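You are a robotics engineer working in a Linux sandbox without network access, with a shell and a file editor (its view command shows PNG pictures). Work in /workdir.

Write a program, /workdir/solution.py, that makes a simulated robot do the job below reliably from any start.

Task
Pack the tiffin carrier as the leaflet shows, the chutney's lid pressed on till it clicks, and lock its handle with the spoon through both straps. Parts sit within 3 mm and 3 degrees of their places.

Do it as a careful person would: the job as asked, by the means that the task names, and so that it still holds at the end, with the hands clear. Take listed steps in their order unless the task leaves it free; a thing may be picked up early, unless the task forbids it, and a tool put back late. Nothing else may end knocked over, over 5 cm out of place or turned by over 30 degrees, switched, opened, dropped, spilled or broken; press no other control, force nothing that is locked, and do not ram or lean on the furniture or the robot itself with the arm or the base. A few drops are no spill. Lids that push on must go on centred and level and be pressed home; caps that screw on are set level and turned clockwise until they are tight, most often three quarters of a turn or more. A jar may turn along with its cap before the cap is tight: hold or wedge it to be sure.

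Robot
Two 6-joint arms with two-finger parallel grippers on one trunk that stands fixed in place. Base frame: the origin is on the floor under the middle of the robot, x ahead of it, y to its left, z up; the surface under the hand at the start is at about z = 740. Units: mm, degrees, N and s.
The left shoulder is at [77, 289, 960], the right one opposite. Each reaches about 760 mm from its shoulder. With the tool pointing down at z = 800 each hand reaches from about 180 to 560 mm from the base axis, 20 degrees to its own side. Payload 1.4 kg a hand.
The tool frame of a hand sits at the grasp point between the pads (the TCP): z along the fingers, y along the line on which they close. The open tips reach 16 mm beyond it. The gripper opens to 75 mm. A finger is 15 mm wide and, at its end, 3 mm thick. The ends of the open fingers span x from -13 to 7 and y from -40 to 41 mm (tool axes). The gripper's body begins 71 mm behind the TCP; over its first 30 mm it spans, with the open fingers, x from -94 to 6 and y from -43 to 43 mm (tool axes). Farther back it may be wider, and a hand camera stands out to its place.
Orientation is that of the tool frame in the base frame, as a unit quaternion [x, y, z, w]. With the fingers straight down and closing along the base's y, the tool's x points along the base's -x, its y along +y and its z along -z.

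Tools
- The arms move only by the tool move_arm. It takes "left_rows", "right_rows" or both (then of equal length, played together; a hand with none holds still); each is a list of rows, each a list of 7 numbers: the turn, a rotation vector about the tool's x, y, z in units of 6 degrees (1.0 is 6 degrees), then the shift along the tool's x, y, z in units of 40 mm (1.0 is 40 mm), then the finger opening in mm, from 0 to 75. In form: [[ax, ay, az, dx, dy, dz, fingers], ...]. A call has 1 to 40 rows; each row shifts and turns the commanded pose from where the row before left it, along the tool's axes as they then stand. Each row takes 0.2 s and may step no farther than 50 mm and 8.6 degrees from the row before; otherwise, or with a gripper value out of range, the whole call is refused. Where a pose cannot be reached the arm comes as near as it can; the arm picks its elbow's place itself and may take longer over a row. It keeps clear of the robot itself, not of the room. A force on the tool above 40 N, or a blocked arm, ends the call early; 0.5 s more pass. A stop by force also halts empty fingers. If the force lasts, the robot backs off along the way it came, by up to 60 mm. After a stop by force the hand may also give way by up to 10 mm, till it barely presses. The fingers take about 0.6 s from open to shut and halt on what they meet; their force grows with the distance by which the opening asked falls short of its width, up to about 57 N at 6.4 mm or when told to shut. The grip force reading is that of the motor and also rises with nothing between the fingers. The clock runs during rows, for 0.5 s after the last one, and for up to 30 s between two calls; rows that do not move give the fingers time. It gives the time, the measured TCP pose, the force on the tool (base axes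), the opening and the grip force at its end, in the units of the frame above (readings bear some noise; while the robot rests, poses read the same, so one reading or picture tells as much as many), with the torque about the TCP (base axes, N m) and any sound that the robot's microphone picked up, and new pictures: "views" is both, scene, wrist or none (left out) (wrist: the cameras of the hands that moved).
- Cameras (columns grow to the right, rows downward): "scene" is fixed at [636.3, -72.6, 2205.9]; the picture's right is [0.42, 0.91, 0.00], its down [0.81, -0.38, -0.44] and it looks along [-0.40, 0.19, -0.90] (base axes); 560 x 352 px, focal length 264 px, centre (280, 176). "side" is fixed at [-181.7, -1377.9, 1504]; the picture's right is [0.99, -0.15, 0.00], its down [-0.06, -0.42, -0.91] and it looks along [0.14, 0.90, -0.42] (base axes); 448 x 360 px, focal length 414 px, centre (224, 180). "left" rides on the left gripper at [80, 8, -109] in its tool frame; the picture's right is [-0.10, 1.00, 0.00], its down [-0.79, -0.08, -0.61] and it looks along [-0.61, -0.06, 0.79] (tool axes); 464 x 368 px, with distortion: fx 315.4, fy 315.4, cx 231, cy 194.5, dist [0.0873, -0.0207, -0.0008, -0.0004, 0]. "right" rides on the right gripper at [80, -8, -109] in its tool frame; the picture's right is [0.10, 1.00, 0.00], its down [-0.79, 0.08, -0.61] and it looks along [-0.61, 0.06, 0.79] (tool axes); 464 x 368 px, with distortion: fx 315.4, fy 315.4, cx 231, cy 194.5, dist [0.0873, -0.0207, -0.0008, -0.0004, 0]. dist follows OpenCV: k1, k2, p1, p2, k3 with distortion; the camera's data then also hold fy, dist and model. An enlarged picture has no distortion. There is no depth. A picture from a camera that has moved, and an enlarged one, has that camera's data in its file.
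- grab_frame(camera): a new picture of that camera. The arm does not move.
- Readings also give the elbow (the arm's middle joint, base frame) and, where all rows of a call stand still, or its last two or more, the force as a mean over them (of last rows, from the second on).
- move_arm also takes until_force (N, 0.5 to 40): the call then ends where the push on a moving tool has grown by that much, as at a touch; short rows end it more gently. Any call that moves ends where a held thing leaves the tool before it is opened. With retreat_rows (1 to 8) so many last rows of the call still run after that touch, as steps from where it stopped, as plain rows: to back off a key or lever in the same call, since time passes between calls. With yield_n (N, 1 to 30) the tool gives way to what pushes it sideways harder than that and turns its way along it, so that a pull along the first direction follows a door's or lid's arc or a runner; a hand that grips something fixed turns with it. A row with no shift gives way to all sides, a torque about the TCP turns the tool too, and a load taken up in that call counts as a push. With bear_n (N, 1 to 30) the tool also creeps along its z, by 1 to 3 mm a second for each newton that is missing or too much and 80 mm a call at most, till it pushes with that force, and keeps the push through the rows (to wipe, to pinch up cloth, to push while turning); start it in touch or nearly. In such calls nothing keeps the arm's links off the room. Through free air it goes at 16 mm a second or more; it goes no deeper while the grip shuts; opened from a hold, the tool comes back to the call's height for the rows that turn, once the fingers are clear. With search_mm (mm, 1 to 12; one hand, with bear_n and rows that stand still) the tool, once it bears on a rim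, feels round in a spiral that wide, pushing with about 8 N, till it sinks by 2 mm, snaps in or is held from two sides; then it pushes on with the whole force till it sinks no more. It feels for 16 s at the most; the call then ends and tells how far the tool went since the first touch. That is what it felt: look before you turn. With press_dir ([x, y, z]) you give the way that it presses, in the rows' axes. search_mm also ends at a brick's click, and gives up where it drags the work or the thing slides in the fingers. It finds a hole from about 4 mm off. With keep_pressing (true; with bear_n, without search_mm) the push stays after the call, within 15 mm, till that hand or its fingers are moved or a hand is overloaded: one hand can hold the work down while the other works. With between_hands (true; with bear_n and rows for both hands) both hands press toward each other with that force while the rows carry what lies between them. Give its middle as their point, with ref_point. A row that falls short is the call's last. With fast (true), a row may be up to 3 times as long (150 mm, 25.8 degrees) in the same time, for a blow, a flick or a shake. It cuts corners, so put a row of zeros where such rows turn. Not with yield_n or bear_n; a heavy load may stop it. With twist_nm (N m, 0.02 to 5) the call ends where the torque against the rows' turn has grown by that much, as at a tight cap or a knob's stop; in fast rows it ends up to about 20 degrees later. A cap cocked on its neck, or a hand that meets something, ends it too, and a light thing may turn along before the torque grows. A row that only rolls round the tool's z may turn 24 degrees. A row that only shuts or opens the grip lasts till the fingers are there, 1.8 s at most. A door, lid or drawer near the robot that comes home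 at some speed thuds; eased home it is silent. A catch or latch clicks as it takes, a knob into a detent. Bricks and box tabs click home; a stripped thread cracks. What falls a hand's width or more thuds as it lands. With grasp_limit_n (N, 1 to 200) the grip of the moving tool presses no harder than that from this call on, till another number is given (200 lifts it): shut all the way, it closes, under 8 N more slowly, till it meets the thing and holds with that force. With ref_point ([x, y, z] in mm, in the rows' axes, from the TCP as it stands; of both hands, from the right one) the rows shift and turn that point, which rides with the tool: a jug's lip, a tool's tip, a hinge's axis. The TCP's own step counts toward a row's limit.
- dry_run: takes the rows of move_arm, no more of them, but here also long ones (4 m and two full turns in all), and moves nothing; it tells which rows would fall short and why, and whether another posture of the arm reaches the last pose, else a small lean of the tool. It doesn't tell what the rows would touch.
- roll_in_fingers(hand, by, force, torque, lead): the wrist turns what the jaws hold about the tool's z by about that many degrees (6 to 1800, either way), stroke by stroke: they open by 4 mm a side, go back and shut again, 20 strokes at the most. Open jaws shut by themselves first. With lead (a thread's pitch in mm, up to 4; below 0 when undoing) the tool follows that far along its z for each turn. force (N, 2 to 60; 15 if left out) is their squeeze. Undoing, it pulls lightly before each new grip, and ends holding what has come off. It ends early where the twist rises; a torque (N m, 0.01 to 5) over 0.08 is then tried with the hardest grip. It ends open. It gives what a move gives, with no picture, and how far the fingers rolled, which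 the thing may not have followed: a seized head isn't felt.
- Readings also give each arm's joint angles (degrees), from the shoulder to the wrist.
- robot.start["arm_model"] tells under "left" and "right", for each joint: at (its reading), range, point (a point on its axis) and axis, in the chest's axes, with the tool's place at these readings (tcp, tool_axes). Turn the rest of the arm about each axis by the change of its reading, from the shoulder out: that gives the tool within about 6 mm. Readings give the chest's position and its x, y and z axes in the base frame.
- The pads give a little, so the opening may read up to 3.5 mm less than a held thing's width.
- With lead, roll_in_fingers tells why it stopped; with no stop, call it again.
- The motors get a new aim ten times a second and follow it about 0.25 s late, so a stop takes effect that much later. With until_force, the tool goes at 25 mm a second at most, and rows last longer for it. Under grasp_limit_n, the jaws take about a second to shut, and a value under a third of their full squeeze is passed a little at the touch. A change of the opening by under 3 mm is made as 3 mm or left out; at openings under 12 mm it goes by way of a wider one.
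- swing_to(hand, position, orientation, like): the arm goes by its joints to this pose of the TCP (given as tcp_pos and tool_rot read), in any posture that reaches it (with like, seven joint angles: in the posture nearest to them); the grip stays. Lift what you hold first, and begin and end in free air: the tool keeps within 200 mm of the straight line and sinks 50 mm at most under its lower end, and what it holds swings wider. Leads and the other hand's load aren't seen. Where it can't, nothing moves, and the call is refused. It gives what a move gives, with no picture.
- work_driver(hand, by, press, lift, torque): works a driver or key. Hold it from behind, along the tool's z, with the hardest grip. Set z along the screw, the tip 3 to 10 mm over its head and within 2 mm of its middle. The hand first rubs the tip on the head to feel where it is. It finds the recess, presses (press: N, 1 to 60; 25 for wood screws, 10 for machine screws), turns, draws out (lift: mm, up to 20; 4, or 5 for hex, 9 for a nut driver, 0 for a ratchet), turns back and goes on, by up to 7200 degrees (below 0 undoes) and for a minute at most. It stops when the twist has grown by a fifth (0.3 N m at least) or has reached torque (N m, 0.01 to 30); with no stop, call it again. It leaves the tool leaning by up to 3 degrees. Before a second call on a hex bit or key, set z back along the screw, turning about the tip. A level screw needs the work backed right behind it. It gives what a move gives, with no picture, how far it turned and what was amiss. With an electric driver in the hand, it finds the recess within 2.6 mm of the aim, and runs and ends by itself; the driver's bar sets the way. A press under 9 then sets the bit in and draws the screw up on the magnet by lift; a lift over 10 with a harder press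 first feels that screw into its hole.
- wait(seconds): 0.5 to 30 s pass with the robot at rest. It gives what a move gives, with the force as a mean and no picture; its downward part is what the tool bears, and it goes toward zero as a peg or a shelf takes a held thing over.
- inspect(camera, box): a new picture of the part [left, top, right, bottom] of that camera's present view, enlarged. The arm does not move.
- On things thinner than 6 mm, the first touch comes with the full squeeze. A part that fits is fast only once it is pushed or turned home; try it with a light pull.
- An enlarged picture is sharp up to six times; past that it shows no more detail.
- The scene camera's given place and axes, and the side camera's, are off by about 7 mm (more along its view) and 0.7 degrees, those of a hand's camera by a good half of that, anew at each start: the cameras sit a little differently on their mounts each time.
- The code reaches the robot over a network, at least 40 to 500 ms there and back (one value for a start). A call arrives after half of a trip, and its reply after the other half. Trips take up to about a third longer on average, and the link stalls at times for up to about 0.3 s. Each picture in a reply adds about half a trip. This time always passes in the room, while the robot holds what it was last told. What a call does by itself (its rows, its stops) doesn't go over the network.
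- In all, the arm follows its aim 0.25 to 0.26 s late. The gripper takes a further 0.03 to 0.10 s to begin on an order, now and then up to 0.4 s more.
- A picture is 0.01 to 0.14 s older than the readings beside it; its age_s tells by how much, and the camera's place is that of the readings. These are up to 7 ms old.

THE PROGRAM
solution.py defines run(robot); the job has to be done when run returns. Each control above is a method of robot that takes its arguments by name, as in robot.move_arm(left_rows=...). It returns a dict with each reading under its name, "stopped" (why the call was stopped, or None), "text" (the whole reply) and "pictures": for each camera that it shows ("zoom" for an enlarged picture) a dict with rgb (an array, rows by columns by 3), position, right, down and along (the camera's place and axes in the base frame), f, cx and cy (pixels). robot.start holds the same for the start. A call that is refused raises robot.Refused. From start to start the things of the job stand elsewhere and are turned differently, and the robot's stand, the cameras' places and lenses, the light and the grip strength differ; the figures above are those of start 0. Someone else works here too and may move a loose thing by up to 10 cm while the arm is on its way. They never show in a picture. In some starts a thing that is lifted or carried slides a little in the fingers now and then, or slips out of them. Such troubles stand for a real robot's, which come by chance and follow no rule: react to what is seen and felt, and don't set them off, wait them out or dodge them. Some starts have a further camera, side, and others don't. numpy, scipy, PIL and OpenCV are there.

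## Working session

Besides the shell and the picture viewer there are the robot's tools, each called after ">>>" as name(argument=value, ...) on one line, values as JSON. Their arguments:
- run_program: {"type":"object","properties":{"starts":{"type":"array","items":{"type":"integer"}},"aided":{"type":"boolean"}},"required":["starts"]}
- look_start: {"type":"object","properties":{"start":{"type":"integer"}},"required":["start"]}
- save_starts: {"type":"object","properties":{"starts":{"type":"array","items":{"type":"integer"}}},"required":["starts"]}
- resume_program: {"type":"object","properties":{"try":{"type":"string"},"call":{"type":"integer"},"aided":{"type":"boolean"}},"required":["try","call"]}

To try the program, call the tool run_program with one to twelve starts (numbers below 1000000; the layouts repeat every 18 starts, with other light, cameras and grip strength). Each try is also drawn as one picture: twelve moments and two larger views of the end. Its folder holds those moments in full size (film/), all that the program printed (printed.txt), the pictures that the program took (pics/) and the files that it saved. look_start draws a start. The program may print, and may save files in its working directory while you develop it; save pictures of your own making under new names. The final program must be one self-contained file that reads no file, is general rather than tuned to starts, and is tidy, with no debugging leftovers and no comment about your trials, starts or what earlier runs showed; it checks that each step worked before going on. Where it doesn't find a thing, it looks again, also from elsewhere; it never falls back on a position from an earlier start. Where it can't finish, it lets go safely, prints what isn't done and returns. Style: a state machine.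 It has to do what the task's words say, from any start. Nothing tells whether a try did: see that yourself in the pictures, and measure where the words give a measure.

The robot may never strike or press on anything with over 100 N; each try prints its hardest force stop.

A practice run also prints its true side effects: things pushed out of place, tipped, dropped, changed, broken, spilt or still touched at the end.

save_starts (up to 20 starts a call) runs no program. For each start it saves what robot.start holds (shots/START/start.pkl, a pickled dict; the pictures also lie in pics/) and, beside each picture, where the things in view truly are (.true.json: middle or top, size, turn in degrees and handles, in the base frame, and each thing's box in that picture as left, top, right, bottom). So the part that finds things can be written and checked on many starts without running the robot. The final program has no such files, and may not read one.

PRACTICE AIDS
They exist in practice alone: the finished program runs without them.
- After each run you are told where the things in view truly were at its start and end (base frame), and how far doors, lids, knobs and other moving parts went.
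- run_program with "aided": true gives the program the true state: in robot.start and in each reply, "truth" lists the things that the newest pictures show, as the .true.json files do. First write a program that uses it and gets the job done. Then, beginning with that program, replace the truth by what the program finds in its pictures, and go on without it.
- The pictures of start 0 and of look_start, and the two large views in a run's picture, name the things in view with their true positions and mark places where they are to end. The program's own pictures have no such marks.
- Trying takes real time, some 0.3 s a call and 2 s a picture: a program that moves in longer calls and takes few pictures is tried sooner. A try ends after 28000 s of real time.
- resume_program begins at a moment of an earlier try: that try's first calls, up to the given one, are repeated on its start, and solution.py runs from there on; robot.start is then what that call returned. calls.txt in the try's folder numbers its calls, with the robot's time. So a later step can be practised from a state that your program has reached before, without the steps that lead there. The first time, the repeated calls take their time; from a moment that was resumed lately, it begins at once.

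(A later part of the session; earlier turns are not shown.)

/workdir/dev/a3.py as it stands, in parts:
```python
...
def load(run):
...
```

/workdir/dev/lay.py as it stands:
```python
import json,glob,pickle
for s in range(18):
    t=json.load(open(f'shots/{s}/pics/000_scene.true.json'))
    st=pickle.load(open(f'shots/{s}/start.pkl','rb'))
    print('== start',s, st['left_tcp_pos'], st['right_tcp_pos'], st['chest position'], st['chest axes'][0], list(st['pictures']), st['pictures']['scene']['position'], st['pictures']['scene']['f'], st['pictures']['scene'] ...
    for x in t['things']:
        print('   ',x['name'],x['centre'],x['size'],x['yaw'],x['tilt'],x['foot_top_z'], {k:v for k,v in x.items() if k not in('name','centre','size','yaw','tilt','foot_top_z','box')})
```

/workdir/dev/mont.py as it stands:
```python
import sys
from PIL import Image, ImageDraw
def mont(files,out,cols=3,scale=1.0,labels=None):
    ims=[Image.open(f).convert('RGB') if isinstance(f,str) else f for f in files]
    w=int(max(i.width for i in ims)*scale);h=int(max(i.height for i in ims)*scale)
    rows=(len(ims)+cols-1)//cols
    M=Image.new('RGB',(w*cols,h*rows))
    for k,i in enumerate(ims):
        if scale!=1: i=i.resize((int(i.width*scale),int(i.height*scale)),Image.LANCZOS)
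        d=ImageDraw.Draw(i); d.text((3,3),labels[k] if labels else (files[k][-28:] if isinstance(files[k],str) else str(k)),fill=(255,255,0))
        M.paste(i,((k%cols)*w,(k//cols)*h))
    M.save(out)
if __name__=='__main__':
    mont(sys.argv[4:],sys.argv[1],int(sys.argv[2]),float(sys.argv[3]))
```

View /workdir/dev/leafR.png

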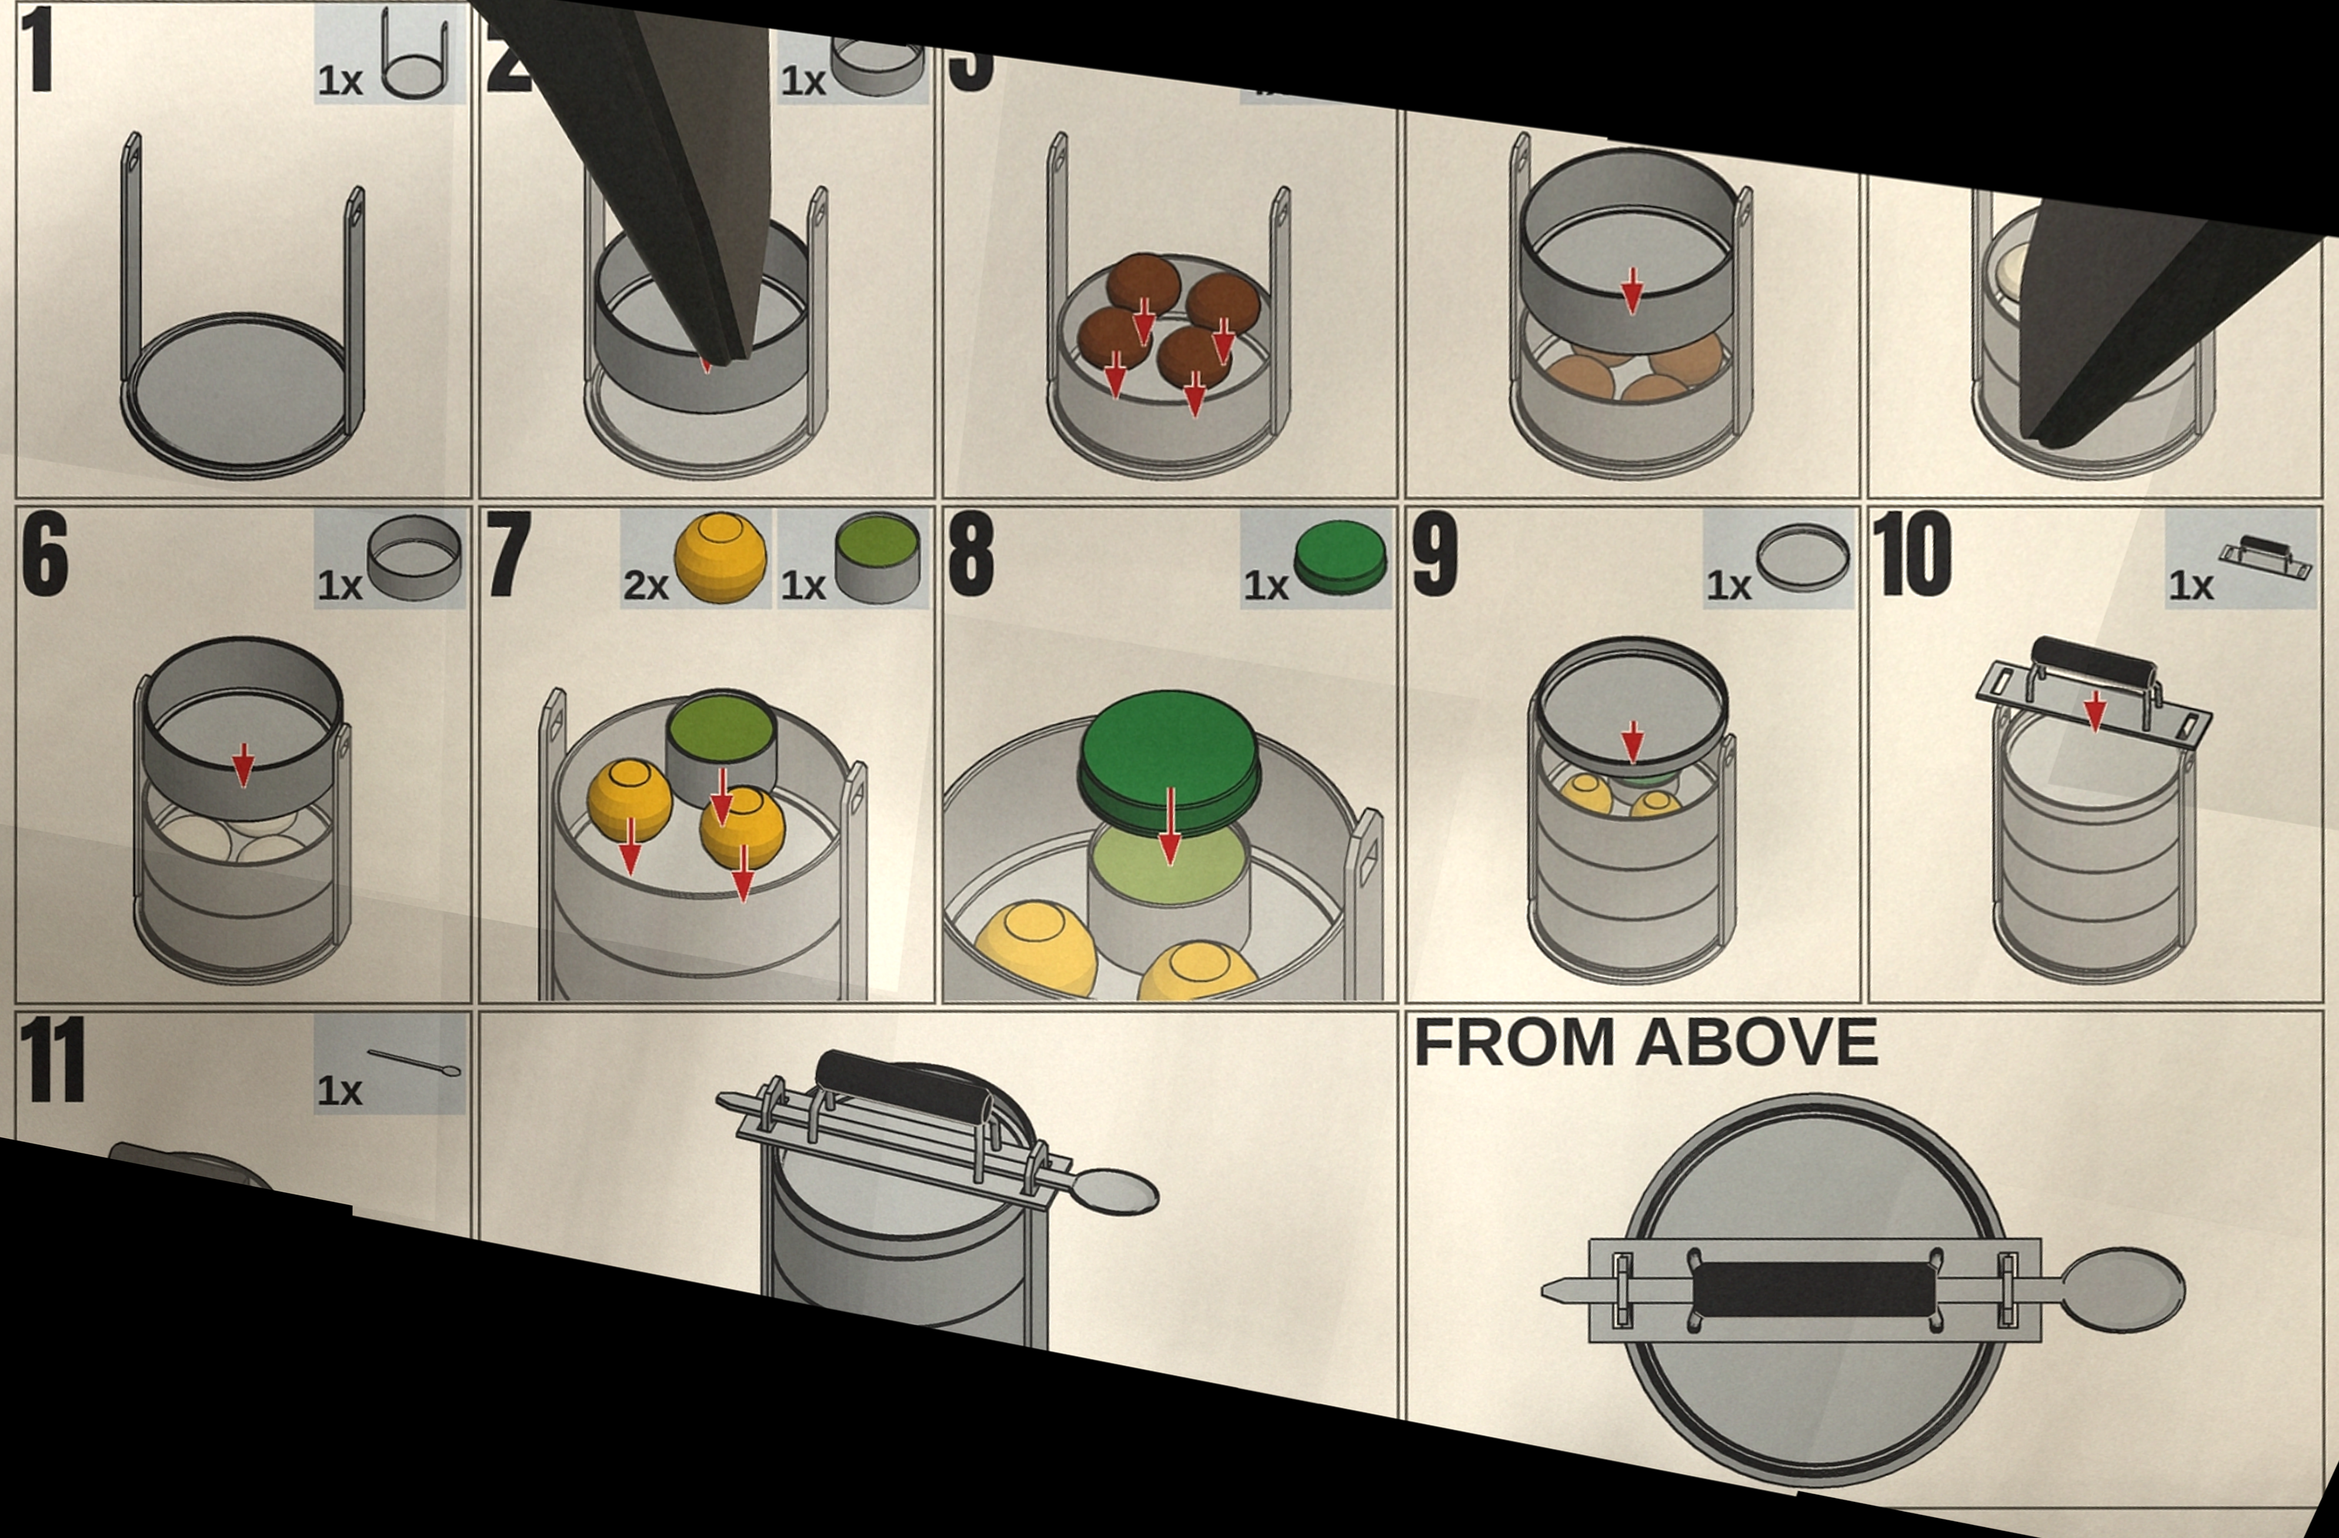

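View /workdir/start0/pics/000_side.png

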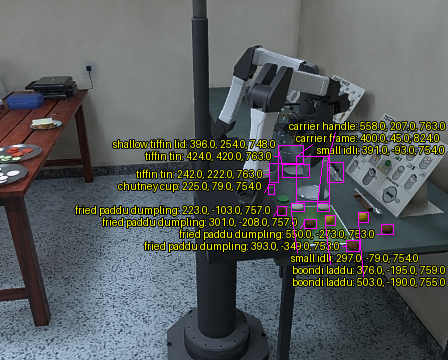

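```bash
cd /workdir && python3 dev/lay.py | head -80; cat dev/e3.py; cat dev/o1.txt | head -40
```

```text
== start 0 [320.7, 96.1, 974.1] [299.2, -148.3, 973.7] [-0.2, -0.1, 959.9] [1.0, 0.0004, 0.0] ['scene', 'right', 'left', 'side'] [ 636.3  -72.6 2205.9] 264.4 (352, 560, 3) 315.4 (368, 464, 3)
    carrier frame [400.0, 45.0, 824.0] [130.0, 130.0, 168.0] -77.0 0 [740.0, 908.0] {}
    tiffin tin [242.0, 222.0, 763.0] [120.0, 120.0, 47.0] 77.0 0 [740.0, 787.0] {}
    tiffin tin [258.0, 403.0, 763.0] [120.0, 120.0, 47.0] 105.0 0 [740.0, 787.0] {}
    tiffin tin [424.0, 420.0, 763.0] [120.0, 120.0, 47.0] 96.0 0 [740.0, 787.0] {}
    shallow tiffin lid [396.0, 254.0, 748.0] [120.0, 120.0, 17.0] 90.0 0 [740.0, 757.0] {}
    fried paddu dumpling [223.0, -103.0, 757.0] [40.0, 38.0, 26.0] -90.0 0 [744.0, 770.0] {}
    fried paddu dumpling [301.0, -208.0, 757.0] [40.0, 38.0, 26.0] -8.0 0 [744.0, 770.0] {}
    fried paddu dumpling [393.0, -349.0, 753.0] [40.0, 38.0, 26.0] -135.0 0 [740.0, 766.0] {}
    fried paddu dumpling [550.0, -273.0, 753.0] [40.0, 38.0, 26.0] 15.0 0 [740.0, 766.0] {}
    small idli [297.0, -79.0, 754.0] [46.0, 44.0, 20.0] 14.0 0 [744.0, 764.0] {}
    small idli [204.0, -273.0, 754.0] [46.0, 44.0, 20.0] 3.0 0 [744.0, 764.0] {}
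    small idli [391.0, -93.0, 754.0] [46.0, 44.0, 20.0] -115.0 0 [744.0, 764.0] {}
    boondi laddu [376.0, -195.0, 759.0] [34.0, 32.0, 30.0] 169.0 0 [744.0, 774.0] {}
    boondi laddu [503.0, -190.0, 755.0] [34.0, 32.0, 30.0] 53.0 0 [740.0, 770.0] {}
    chutney cup [225.0, 79.0, 754.0] [44.0, 44.0, 28.0] 62.0 0 [740.0, 768.0] {}
    carrier handle [558.0, 207.0, 763.0] [149.0, 34.0, 47.0] 84.0 0 [740.0, 787.0] {}
== start 1 [311.7, 123.2, 973.6] [298.2, -148.5, 974.3] [0.0, -0.0, 960.1] [1.0, 0.0004, 0.0] ['scene', 'right', 'left', 'side'] [-551.8 -595.3 2005.7] 351.4 (352, 560, 3) 315.4 (368, 464, 3)
    carrier frame [403.0, 57.0, 824.0] [130.0, 130.0, 168.0] -94.0 0 [740.0, 908.0] {}
    tiffin tin [276.0, 221.0, 763.0] [120.0, 120.0, 47.0] 93.0 0 [740.0, 787.0] {}
    tiffin tin [285.0, 391.0, 763.0] [120.0, 120.0, 47.0] 83.0 0 [740.0, 787.0] {}
    tiffin tin [464.0, 420.0, 763.0] [120.0, 120.0, 47.0] -94.0 0 [740.0, 787.0] {}
    shallow tiffin lid [511.0, 246.0, 748.0] [120.0, 120.0, 17.0] 90.0 0 [740.0, 757.0] {}
    fried paddu dumpling [330.0, -106.0, 757.0] [40.0, 38.0, 26.0] -128.0 0 [744.0, 770.0] {}
    fried paddu dumpling [401.0, -85.0, 757.0] [40.0, 38.0, 26.0] -98.0 0 [744.0, 770.0] {}
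    fried paddu dumpling [279.0, -180.0, 757.0] [40.0, 38.0, 26.0] 64.0 0 [744.0, 770.0] {}
    fried paddu dumpling [436.0, -346.0, 753.0] [40.0, 38.0, 26.0] 21.0 0 [740.0, 766.0] {}
    small idli [624.0, -321.0, 750.0] [46.0, 44.0, 20.0] 172.0 0 [740.0, 760.0] {}
    small idli [359.0, -193.0, 754.0] [46.0, 44.0, 20.0] 93.0 0 [744.0, 764.0] {}
    small idli [565.0, 130.0, 750.0] [46.0, 44.0, 20.0] -108.0 0 [740.0, 760.0] {}
    boondi laddu [429.0, -176.0, 759.0] [34.0, 32.0, 30.0] 173.0 0 [744.0, 774.0] {}
    boondi laddu [304.0, -257.0, 759.0] [34.0, 32.0, 30.0] -161.0 0 [744.0, 774.0] {}
    chutney cup [236.0, 73.0, 754.0] [44.0, 44.0, 28.0] 94.0 0 [740.0, 768.0] {}
    carrier handle [644.0, 377.0, 763.0] [149.0, 34.0, 47.0] -108.0 0 [740.0, 787.0] {}
== start 2 [271.1, 40.5, 975.2] [320.3, -229.0, 973.7] [0.0, 0.1, 960.0] [1.0, 0.0, 0.0] ['scene', 'right', 'left', 'side'] [ 574.3 1746.7 2146.2] 418.3 (352, 560, 3) 315.4 (368, 464, 3)
    carrier frame [418.0, -36.0, 824.0] [130.0, 130.0, 168.0] -81.0 0 [740.0, 908.0] {}
    tiffin tin [267.0, 91.0, 763.0] [120.0, 120.0, 47.0] 89.0 0 [740.0, 787.0] {}
    tiffin tin [321.0, 259.0, 763.0] [120.0, 120.0, 47.0] 89.0 0 [740.0, 787.0] {}
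    tiffin tin [479.0, 343.0, 763.0] [120.0, 120.0, 47.0] 102.0 0 [740.0, 787.0] {}
    shallow tiffin lid [467.0, 123.0, 748.0] [120.0, 120.0, 17.0] 90.0 0 [740.0, 757.0] {}
    fried paddu dumpling [272.0, -202.0, 757.0] [40.0, 38.0, 26.0] -85.0 0 [744.0, 770.0] {}
    fried paddu dumpling [334.0, -188.0, 757.0] [40.0, 38.0, 26.0] 9.0 0 [744.0, 770.0] {}
    fried paddu dumpling [318.0, -378.0, 757.0] [40.0, 38.0, 26.0] -56.0 0 [744.0, 770.0] {}
    fried paddu dumpling [554.0, -146.0, 753.0] [40.0, 38.0, 26.0] 88.0 0 [740.0, 766.0] {}
    small idli [648.0, -335.0, 750.0] [46.0, 44.0, 20.0] -122.0 0 [740.0, 760.0] {}
    small idli [340.0, -290.0, 754.0] [46.0, 44.0, 20.0] -105.0 0 [744.0, 764.0] {}
    small idli [467.0, -180.0, 754.0] [46.0, 44.0, 20.0] 172.0 0 [744.0, 764.0] {}
    boondi laddu [432.0, -282.0, 759.0] [34.0, 32.0, 30.0] 174.0 0 [744.0, 774.0] {}
    boondi laddu [421.0, -410.0, 759.0] [34.0, 32.0, 30.0] 68.0 0 [744.0, 774.0] {}
    chutney cup [299.0, -95.0, 754.0] [44.0, 44.0, 28.0] 76.0 0 [740.0, 768.0] {}
    carrier handle [575.0, 168.0, 763.0] [149.0, 34.0, 47.0] -93.0 0 [740.0, 787.0] {}
== start 3 [307.1, 385.4, 972.3] [299.3, -251.1, 973.4] [-0.1, -0.2, 959.9] [1.0, 0.0004, 0.0] ['scene', 'right', 'left', 'side'] [ 705.  -565.  1958.4] 264.3 (352, 560, 3) 315.4 (368, 464, 3)
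    carrier frame [479.0, -60.0, 824.0] [130.0, 130.0, 168.0] -101.0 0 [740.0, 908.0] {}
    tiffin tin [347.0, 101.0, 763.0] [120.0, 120.0, 47.0] 86.0 0 [740.0, 787.0] {}
    tiffin tin [327.0, 260.0, 763.0] [120.0, 120.0, 47.0] 80.0 0 [740.0, 787.0] {}
    tiffin tin [497.0, 312.0, 763.0] [120.0, 120.0, 47.0] 102.0 0 [740.0, 787.0] {}
    shallow tiffin lid [502.0, 133.0, 748.0] [120.0, 120.0, 17.0] 83.0 0 [740.0, 757.0] {}
    fried paddu dumpling [377.0, -216.0, 757.0] [40.0, 38.0, 26.0] -18.0 0 [744.0, 770.0] {}
    fried paddu dumpling [376.0, -307.0, 757.0] [40.0, 38.0, 26.0] -94.0 0 [744.0, 770.0] {}
    fried paddu dumpling [314.0, -379.0, 757.0] [40.0, 38.0, 26.0] -13.0 0 [744.0, 770.0] {}
    fried paddu dumpling [394.0, -446.0, 753.0] [40.0, 38.0, 26.0] 131.0 3 [739.0, 767.0] {}
    small idli [361.0, -111.0, 750.0] [46.0, 44.0, 20.0] 1.0 0 [740.0, 760.0] {}
    small idli [394.0, -382.0, 754.0] [46.0, 44.0, 20.0] 98.0 0 [744.0, 764.0] {}
    small idli [515.0, -195.0, 754.0] [46.0, 44.0, 20.0] 161.0 0 [744.0, 764.0] {}
    boondi laddu [593.0, -413.0, 755.0] [34.0, 32.0, 30.0] -156.0 0 [740.0, 770.0] {}
    boondi laddu [516.0, -404.0, 759.0] [34.0, 32.0, 30.0] 54.0 0 [744.0, 774.0] {}
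    chutney cup [321.0, -33.0, 754.0] [44.0, 44.0, 28.0] -24.0 0 [740.0, 768.0] {}
    carrier handle [662.0, 201.0, 763.0] [149.0, 34.0, 47.0] -86.0 0 [740.0, 787.0] {}
== start 4 [264.3, 456.5, 970.4] [298.0, -151.0, 974.1] [-0.1, -0.1, 960.0] [1.0, 0.0004, 0.0] ['scene', 'right', 'left', 'side'] [ 799.4 -623.7 1674.7] 312.3 (352, 560, 3) 315.4 (368, 464, 3)
    carrier frame [466.0, 66.0, 824.0] [130.0, 130.0, 168.0] -92.0 0 [740.0, 908.0] {}
    tiffin tin [351.0, 227.0, 763.0] [120.0, 120.0, 47.0] 95.0 0 [740.0, 787.0] {}
    tiffin tin [341.0, 396.0, 763.0] [120.0, 120.0, 47.0] 100.0 0 [740.0, 787.0] {}
    tiffin tin [508.0, 407.0, 763.0] [120.0, 120.0, 47.0] 79.0 0 [740.0, 787.0] {}
    shallow tiffin lid [521.0, 228.0, 748.0] [120.0, 120.0, 17.0] 96.0 0 [740.0, 757.0] {}
    fried paddu dumpling [340.0, -53.0, 755.0] [40.0, 38.0, 26.0] -58.0 17 [735.0, 775.0] {}
    fried paddu dumpling [508.0, -262.0, 757.0] [40.0, 38.0, 26.0] 59.0 0 [744.0, 770.0] {}
    fried paddu dumpling [328.0, -300.0, 757.0] [40.0, 38.0, 26.0] -14.0 0 [744.0, 770.0] {}
    fried paddu dumpling [412.0, -64.0, 757.0] [40.0, 38.0, 26.0] 44.0 0 [744.0, 770.0] {}
    small idli [423.0, -252.0, 754.0] [46.0, 44.0, 20.0] 85.0 0 [744.0, 764.0] {}
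    small idli [401.0, -320.0, 754.0] [46.0, 44.0, 20.0] -83.0 0 [744.0, 764.0] {}
def run(robot):
    b=Bot(robot); b.report=lambda h:None; rng=np.random.default_rng(1); out=[]
    b.go('right', pose(tool(0,20),[350,-400,1000]))
    h='left';k=b.kin[h]
    T0=pose(tool(-20,25),[400,140,970]); b.go(h,T0); q0=k.ik(T0)
    def rec(tag,q): out.append((tag,np.array(q),b.q(h),b.read(h),b.last[h+'_force'],b.last[h+'_wrist_torque'],b.last['time']))
    def to(q,n=1,**kw):
        b.go(h,*[k.fk(q+0.003*(i%2)) for i in range(n)],**kw); b.last=robot.wait(seconds=1.5); rec('r',q)
    to(q0-2);to(q0)
    for i in range(8): to(q0)
    for i in range(20): to(q0+.003*(i%2))
    to(q0-2);to(q0)
    for i in range(10): to(q0,20)
    to(q0-2);to(q0)
    for i in range(15): to(q0+[0,0,0,0,0,i*.15])
    to(q0-2);to(q0)
    for i in range(20): to(q0+i*.1,until_force=30)
    for i in range(20): to(q0+2-i*.2)
    pickle.dump((b.model,out),open('log.pkl','wb'))
dq [-0.02  0.01 -0.   -0.   -0.02 -0.03] [0.03 0.04 0.07 0.05 0.03 0.04]
[] img 512615 prior 3930 slack [0.054, 0.046, 0.081, 0.125, 0.07, 0.053]
     off=[-2.31  1.41  0.63  7.09  0.58 -0.21] cam=[ 0.3   0.54  6.44  0.34 -0.18 -0.01] flex=[ 0.   -0.06 -0.43  0.61  1.16 -0.31]
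     off=[ 1.83  0.35 -1.51  0.79 -0.87 -2.74] cam=[ 4.88  0.4  -3.91  0.09  0.19 -0.07] flex=[ 0.   -0.    0.15 -0.22  0.16  1.07]
['intr'] img 506143 prior 4201 slack [0.077, 0.047, 0.074, 0.11, 0.081, 0.071]
     off=[-2.    1.5  -2.13  7.81  0.52 -0.16] cam=[ 7.68  1.55 -5.7   0.31 -0.49 -0.03] flex=[ 0.   -0.02 -0.08  0.34  1.26 -0.07] intr=[ 2.92  1.4  -0.06  0.83]
     off=[ 1.67  0.28 -1.36  0.88 -0.92 -2.72] cam=[ 7.41  1.59 -8.37 -0.04  0.07 -0.11] flex=[ 0.   -0.    0.1  -0.11  0.16  1.09] intr=[1.3  0.56 0.4  0.39]
['base'] img 510206 prior 3554 slack [0.049, 0.046, 0.081, 0.121, 0.062, 0.045]
     off=[-2.26  1.16 -0.56  8.07  0.66 -0.28] cam=[ 0.58  0.83  3.12  0.32 -0.3  -0.02] flex=[ 0.   -0.07 -0.36  0.31  0.39  0.26] base=[ 0.22 -0.19 -1.04  0.54  0.35  0.14]
     off=[ 1.83  0.52 -1.36  0.45 -0.84 -2.75] cam=[ 5.18  0.47 -2.54  0.09  0.24 -0.07] flex=[ 0.   -0.    0.17 -0.18  0.51  0.85] base=[-0.22  0.19  1.04  0.67 -0.35  0.11]
['intr', 'base'] img 505988 prior 3750 slack [0.072, 0.044, 0.073, 0.107, 0.071, 0.066]
     off=[-2.11  1.22 -3.23  8.89  0.6  -0.28] cam=[ 7.64  1.85 -9.79  0.3  -0.62 -0.04] flex=[ 0.   -0.02 -0.02  0.07  0.64  0.45] intr=[ 2.97  1.38 -0.09  0.97] base=[ 0.2  -1.06 -1.28  0.64  0.21  0.13]
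     off=[ 1.72  0.42 -1.05  0.5  -0.86 -2.77] cam=[ 7.79  1.33 -7.03 -0.03  0.09 -0.1 ] flex=[ 0.    0.    0.1  -0.02  0.48  1.02] intr=[1.32 0.57 0.35 0.38] base=[-0.21  1.06  1.28  0.85 -0.21  0.11]
['intr', 'base', 'gain'] img 504424 prior 3927 slack [0.067, 0.053, 0.082, 0.105, 0.072, 0.065]
     off=[-2.06  1.03 -4.97  7.41  0.62 -0.26] cam=[ 7.65  1.61 -9.92  0.29 -0.61 -0.04] flex=[ 0.    0.07  0.45  0.49 -0.38 -2.07] intr=[ 3.4   1.64 -0.19  1.  ] base=[ 0.21 -0.6  -0.8   0.27  0.17  0.13] gain=[-0.9  -2.18 -1.09  1.33 -1.28 -0.35]
     off=[ 1.83  0.37 -0.8   0.09 -0.95 -2.75] cam=[ 8.15  1.14 -7.33  0.02  0.12 -0.1 ] flex=[ 0.    0.07  0.04  0.21 -1.36 -2.6 ] intr=[1.92 0.91 0.32 0.41] base=[-0.21  0.6   0.8   0.66 -0.17  0.11] gain=[-1.01 -1.19 -0.08  0.07 -1.91 -0.66]
['intr', 'base', 'sgn', 'back'] img 505837 prior 3627 slack [0.071, 0.042, 0.072, 0.106, 0.067, 0.066]
     off=[-2.1   1.26 -3.23  8.6   0.62 -0.29] cam=[ 7.82  1.82 -9.51  0.31 -0.61 -0.04] flex=[ 0.   -0.02 -0.01  0.1   0.32 -0.08] intr=[ 2.99  1.39 -0.1   0.96] base=[ 0.2  -1.02 -1.19  0.58  0.19  0.13] sgn=[ 0.    0.   -0.    0.17  0.07  0.04] back=[ 0.02  0.03 -0.   -0.04 -0.02 -0.03]
     off=[ 1.71  0.42 -0.88  0.46 -0.87 -2.77] cam=[ 7.85  1.25 -6.99 -0.02  0.09 -0.1 ] flex=[ 0.    0.    0.07 -0.    0.19 -0.09] intr=[1.35 0.59 0.34 0.38] base=[-0.21  1.02  1.19  0.8  -0.2   0.11] sgn=[ 0.    0.   -0.    0.    0.06  0.04] back=[ 0.02  0.02 -0.01  0.    0.02  0.02]
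['intr', 'geo'] img 505232 prior 3287 slack [0.071, 0.044, 0.068, 0.091, 0.068, 0.064]
     off=[-2.12  0.91  3.    6.71  0.64 -0.53] cam=[ 6.4   1.57 -7.87  0.35 -0.59 -0.03] flex=[ 0.    0.   -0.85  0.9   0.53  0.19] intr=[ 2.69  1.25 -0.12  0.93]
     off=[ 2.02  0.62 -0.36  0.49 -0.88 -2.68] cam=[ 7.86  1.48 -7.31 -0.05  0.1  -0.11] flex=[ 0.   -0.01 -0.04  0.16  0.43  1.25] intr=[1.54 0.68 0.41 0.46]Traceback (most recent call last):
  File "/workdir/dev/lay.py", line 7, in <module>
    print('   ',x['name'],x['centre'],x['size'],x['yaw'],x['tilt'],x['foot_top_z'], {k:v for k,v in x.items() if k not in('name','centre','size','yaw','tilt','foot_top_z','box')})
    ~~~~~^^^^^^^^^^^^^^^^^^^^^^^^^^^^^^^^^^^^^^^^^^^^^^^^^^^^^^^^^^^^^^^^^^^^^^^^^^^^^^^^^^^^^^^^^^^^^^^^^^^^^^^^^^^^^^^^^^^^^^^^^^^^^^^^^^^^^^^^^^^^^^^^^^^^^^^^^^^^^^^^^^^^^^^^^^
BrokenPipeError: [Errno 32] Broken pipe
```

```bash
cd /workdir && cat > /tmp/s.py <<'E'
import pickle,numpy as np
np.set_printoptions(suppress=True,linewidth=170,precision=2)
for s in (0,4,12):
    sl,q,pl,tq=pickle.load(open(f'dev/slack{s}.pkl','rb'))
    q=np.array(q);tq=np.array(tq)
    print(s,'mad',1.48*np.median(np.abs(sl[:90]),0),1.48*np.median(np.abs(sl[90:]),0))
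    o=np.argsort(-np.abs(sl).max(1))[:10]
    for i in o: print('  ',i,sl[i],q[i].round(),tq[i])
E
python3 /tmp/s.py; cat dev/e2.py
```

```text
0 mad [0.03 0.02 0.01 0.03 0.04 0.04] [0.07 0.03 0.01 0.03 0.05 0.05]
   122 [-0.84  0.25  0.   -0.34  0.01 -0.06] [ 41.  53.  26.  68. 102.  19.] [ 0.   12.24  5.54  1.01 -0.08 -0.  ]
   124 [-0.79  0.21  0.02 -0.25 -0.02 -0.01] [ 41.  53.  28.  68. 102.  19.] [ 0.   12.2   5.55  0.99 -0.09 -0.  ]
   123 [-0.72  0.34  0.03 -0.39 -0.04 -0.05] [ 41.  55.  26.  68. 101.  18.] [ 0.   12.42  5.55  0.97 -0.08 -0.  ]
   121 [-0.63  0.18  0.03 -0.19 -0.07  0.05] [ 41.  52.  28.  67. 101.  18.] [ 0.   12.22  5.58  1.   -0.08 -0.  ]
   125 [-0.53  0.13  0.03 -0.11 -0.08  0.  ] [ 41.  54.  29.  66. 101.  19.] [ 0.   12.37  5.62  0.98 -0.08 -0.  ]
   154 [ 0.05 -0.24  0.06  0.26 -0.09  0.01] [28. 42. 53. 51. 73.  9.] [ 0.   11.55  5.94  1.02  0.15 -0.02]
   0 [-0.2  -0.02 -0.04 -0.05  0.03  0.1 ] [-14.  10.  92.  61.  83. -15.] [ 0.    7.08  5.57  0.6   0.06 -0.  ]
   118 [-0.19 -0.02  0.   -0.01  0.03 -0.02] [  9.   1. 100.  54.  79. -56.] [0.   5.97 5.8  0.83 0.05 0.01]
   144 [ 0.06 -0.15  0.02  0.17 -0.03 -0.03] [21. 35. 59. 55. 78. 16.] [ 0.   10.71  5.86  0.95  0.11 -0.02]
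   94 [ 0.15 -0.01 -0.03 -0.01  0.03 -0.1 ] [ 50.  -9. 120.  41. 132.  70.] [ 0.    4.51  5.8   0.87 -0.3  -0.01]
4 mad [0.05 0.03 0.04 0.09 0.07 0.05] [0.05 0.02 0.02 0.03 0.05 0.03]
   80 [ 0.41 -0.17  0.21  0.77  0.07  0.43] [ 42.  43.  46.  62. 113.  13.] [ 0.   11.4   5.7   0.89 -0.18  0.01]
   4 [ 0.07  0.09  0.28  0.71 -0.19 -0.22] [  9.  42.  36.  80.  93. -59.] [ 0.   10.81  5.24  0.79 -0.07  0.02]
   61 [ 0.29  0.21  0.32  0.67 -0.29 -0.03] [ 23.  48.  31.  79.  87. -45.] [ 0.   11.5   5.27  0.73 -0.01  0.01]
   12 [ 0.04  0.04  0.2   0.46 -0.   -0.06] [ 14.  36.  57.  76.  74. -10.] [ 0.   10.26  5.31  0.41  0.14 -0.01]
   48 [ 0.04  0.    0.13  0.35 -0.03  0.01] [24. 33. 52. 79. 97. 21.] [ 0.    9.8   5.29  0.59 -0.05  0.  ]
   59 [ 0.06  0.03  0.07  0.02  0.33 -0.26] [-31. -32. 136.  32.  56. -42.] [0.   1.75 6.19 1.22 0.2  0.01]
   11 [-0.06 -0.1   0.06  0.3  -0.01 -0.18] [  4.  28.  53.  63.  91. -27.] [ 0.    9.65  5.68  1.08 -0.03  0.02]
   84 [-0.15 -0.06 -0.11 -0.18 -0.29  0.06] [-15.  13.  69.  83.  46. -85.] [0.   7.1  5.19 0.57 0.34 0.01]
   58 [-0.1  -0.06 -0.08 -0.09 -0.27 -0.  ] [-21.  24.  83.  82.  52. -96.] [ 0.    8.29  4.93 -0.04  0.3  -0.  ]
   3 [ 0.1  -0.03 -0.06 -0.04  0.26 -0.07] [ 57.  14.  72.  80. 119.  24.] [ 0.    7.22  5.24  0.52 -0.24  0.02]
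12 mad [0.03 0.01 0.01 0.02 0.03 0.03] [0.03 0.01 0.01 0.02 0.05 0.03]
   0 [-0.21 -0.02 -0.    0.01  0.15 -0.  ] [-15.  10.  92.  61.  82. -15.] [ 0.    7.06  5.58  0.6   0.06 -0.  ]
   22 [ 0.09  0.03  0.04  0.03  0.14 -0.11] [-27. -28. 114.  67.  76. -35.] [0.   1.69 5.61 0.87 0.09 0.  ]
   59 [ 0.08  0.01  0.02  0.01  0.07 -0.12] [-31. -32. 136.  32.  56. -42.] [0.   1.75 6.19 1.21 0.2  0.01]
   36 [-0.08 -0.02 -0.01 -0.02  0.    0.1 ] [ 67.  -8. 125.   9. 111.  39.] [ 0.    5.07  6.24  1.4  -0.1  -0.02]
   84 [ 0.04  0.02  0.02  0.01 -0.1   0.05] [-15.  13.  69.  83.  46. -85.] [0.   7.1  5.2  0.57 0.34 0.01]
   39 [ 0.05  0.    0.02  0.03  0.1  -0.07] [ -3. -24. 121.  54.  85.   7.] [ 0.    2.42  5.84  0.9   0.05 -0.01]
   146 [ 0.05 -0.01  0.    0.02 -0.09  0.04] [  7.  -0.  92.  65. 107.   6.] [ 0.    5.59  5.64  0.77 -0.14  0.01]
   31 [ 0.04 -0.01  0.    0.02 -0.09  0.04] [26. -7. 98. 65. 95.  3.] [ 0.    4.63  5.64  0.78 -0.04  0.  ]
   47 [-0.06  0.01  0.    0.03  0.09 -0.02] [ 70.   1.  84.  75. 137.  87.] [ 0.    5.49  5.4   0.7  -0.35 -0.02]
   130 [ 0.09 -0.01 -0.01 -0.01 -0.09 -0.01] [ 21.  -5.  97.  75.  95. -11.] [ 0.    4.62  5.38  0.51 -0.05  0.01]
def jpath(b,h,q1):
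    k=b.kin[h]; q0=k.ik(b.cmd[h],b.q(h))
    if q0 is None: q0=b.q(h)
    n=int(np.abs(q1-q0).max()/4)+1
    return [k.fk(q0+(q1-q0)*i/n) for i in range(1,n+1)]
def jgo(b,h,q):
    r=b.go(h,*jpath(b,h,np.array(q,float)),still=1)
    if any('out of reach' in k for k in r) or r['stopped']: b.cmd[h]=b.read(h)
def run(robot):
    b=Bot(robot); rng=np.random.default_rng(1)
    park=np.array([-25,-10,90,60,90,0.])
    for h in ('left','right'): jgo(b,h,park)
    for h,sg in (('left',1),('right',-1)):
        k=b.kin[h]; n=0
        while n<70:
            p=[rng.uniform(230,560),sg*rng.uniform(-80,400),rng.uniform(960,1100)]
            head=np.degrees(np.arctan2(-p[1],800-p[0]))
            T=pose(tool(head+rng.uniform(-45,45),rng.uniform(0,55),rng.uniform(-20,20)),p)
            q=k.ik(T)
            if q is None or q[2]<25 or np.min(np.minimum(q-k.range[:,0],k.range[:,1]-q))<4: continue
            if min(P[2,3] for P in jpath(b,h,q))<955: continue
            jgo(b,h,q); b.snap(h,tag='r'); n+=1
            if n%14==0:
                for sgn in (1,-1,1,-1):
                    jgo(b,h,q+sgn*np.array([3,-2.5,3,3,3,3])); jgo(b,h,q); b.snap(h,tag='h%d'%sgn)
        jgo(b,h,park)
    b.save()
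```

```bash
cd /workdir && cat > /tmp/s.py <<'E'
import pickle,numpy as np,sys
sys.path.insert(0,'dev')
from mont import mont
from PIL import Image
L0=pickle.load(open('runs/005_start0/log.pkl','rb'))['log']
L4=pickle.load(open('runs/005_start4/log.pkl','rb'))['log']
mont([Image.fromarray(x['rgb']) for x in (L0[122],L0[154],L0[118],L4[80],L4[4],L4[61],L4[59],L4[84],L4[3])],'dev/m1.png',3,1,list('abcdefghi'))
E
python3 /tmp/s.py
```

```text
(no output)
```

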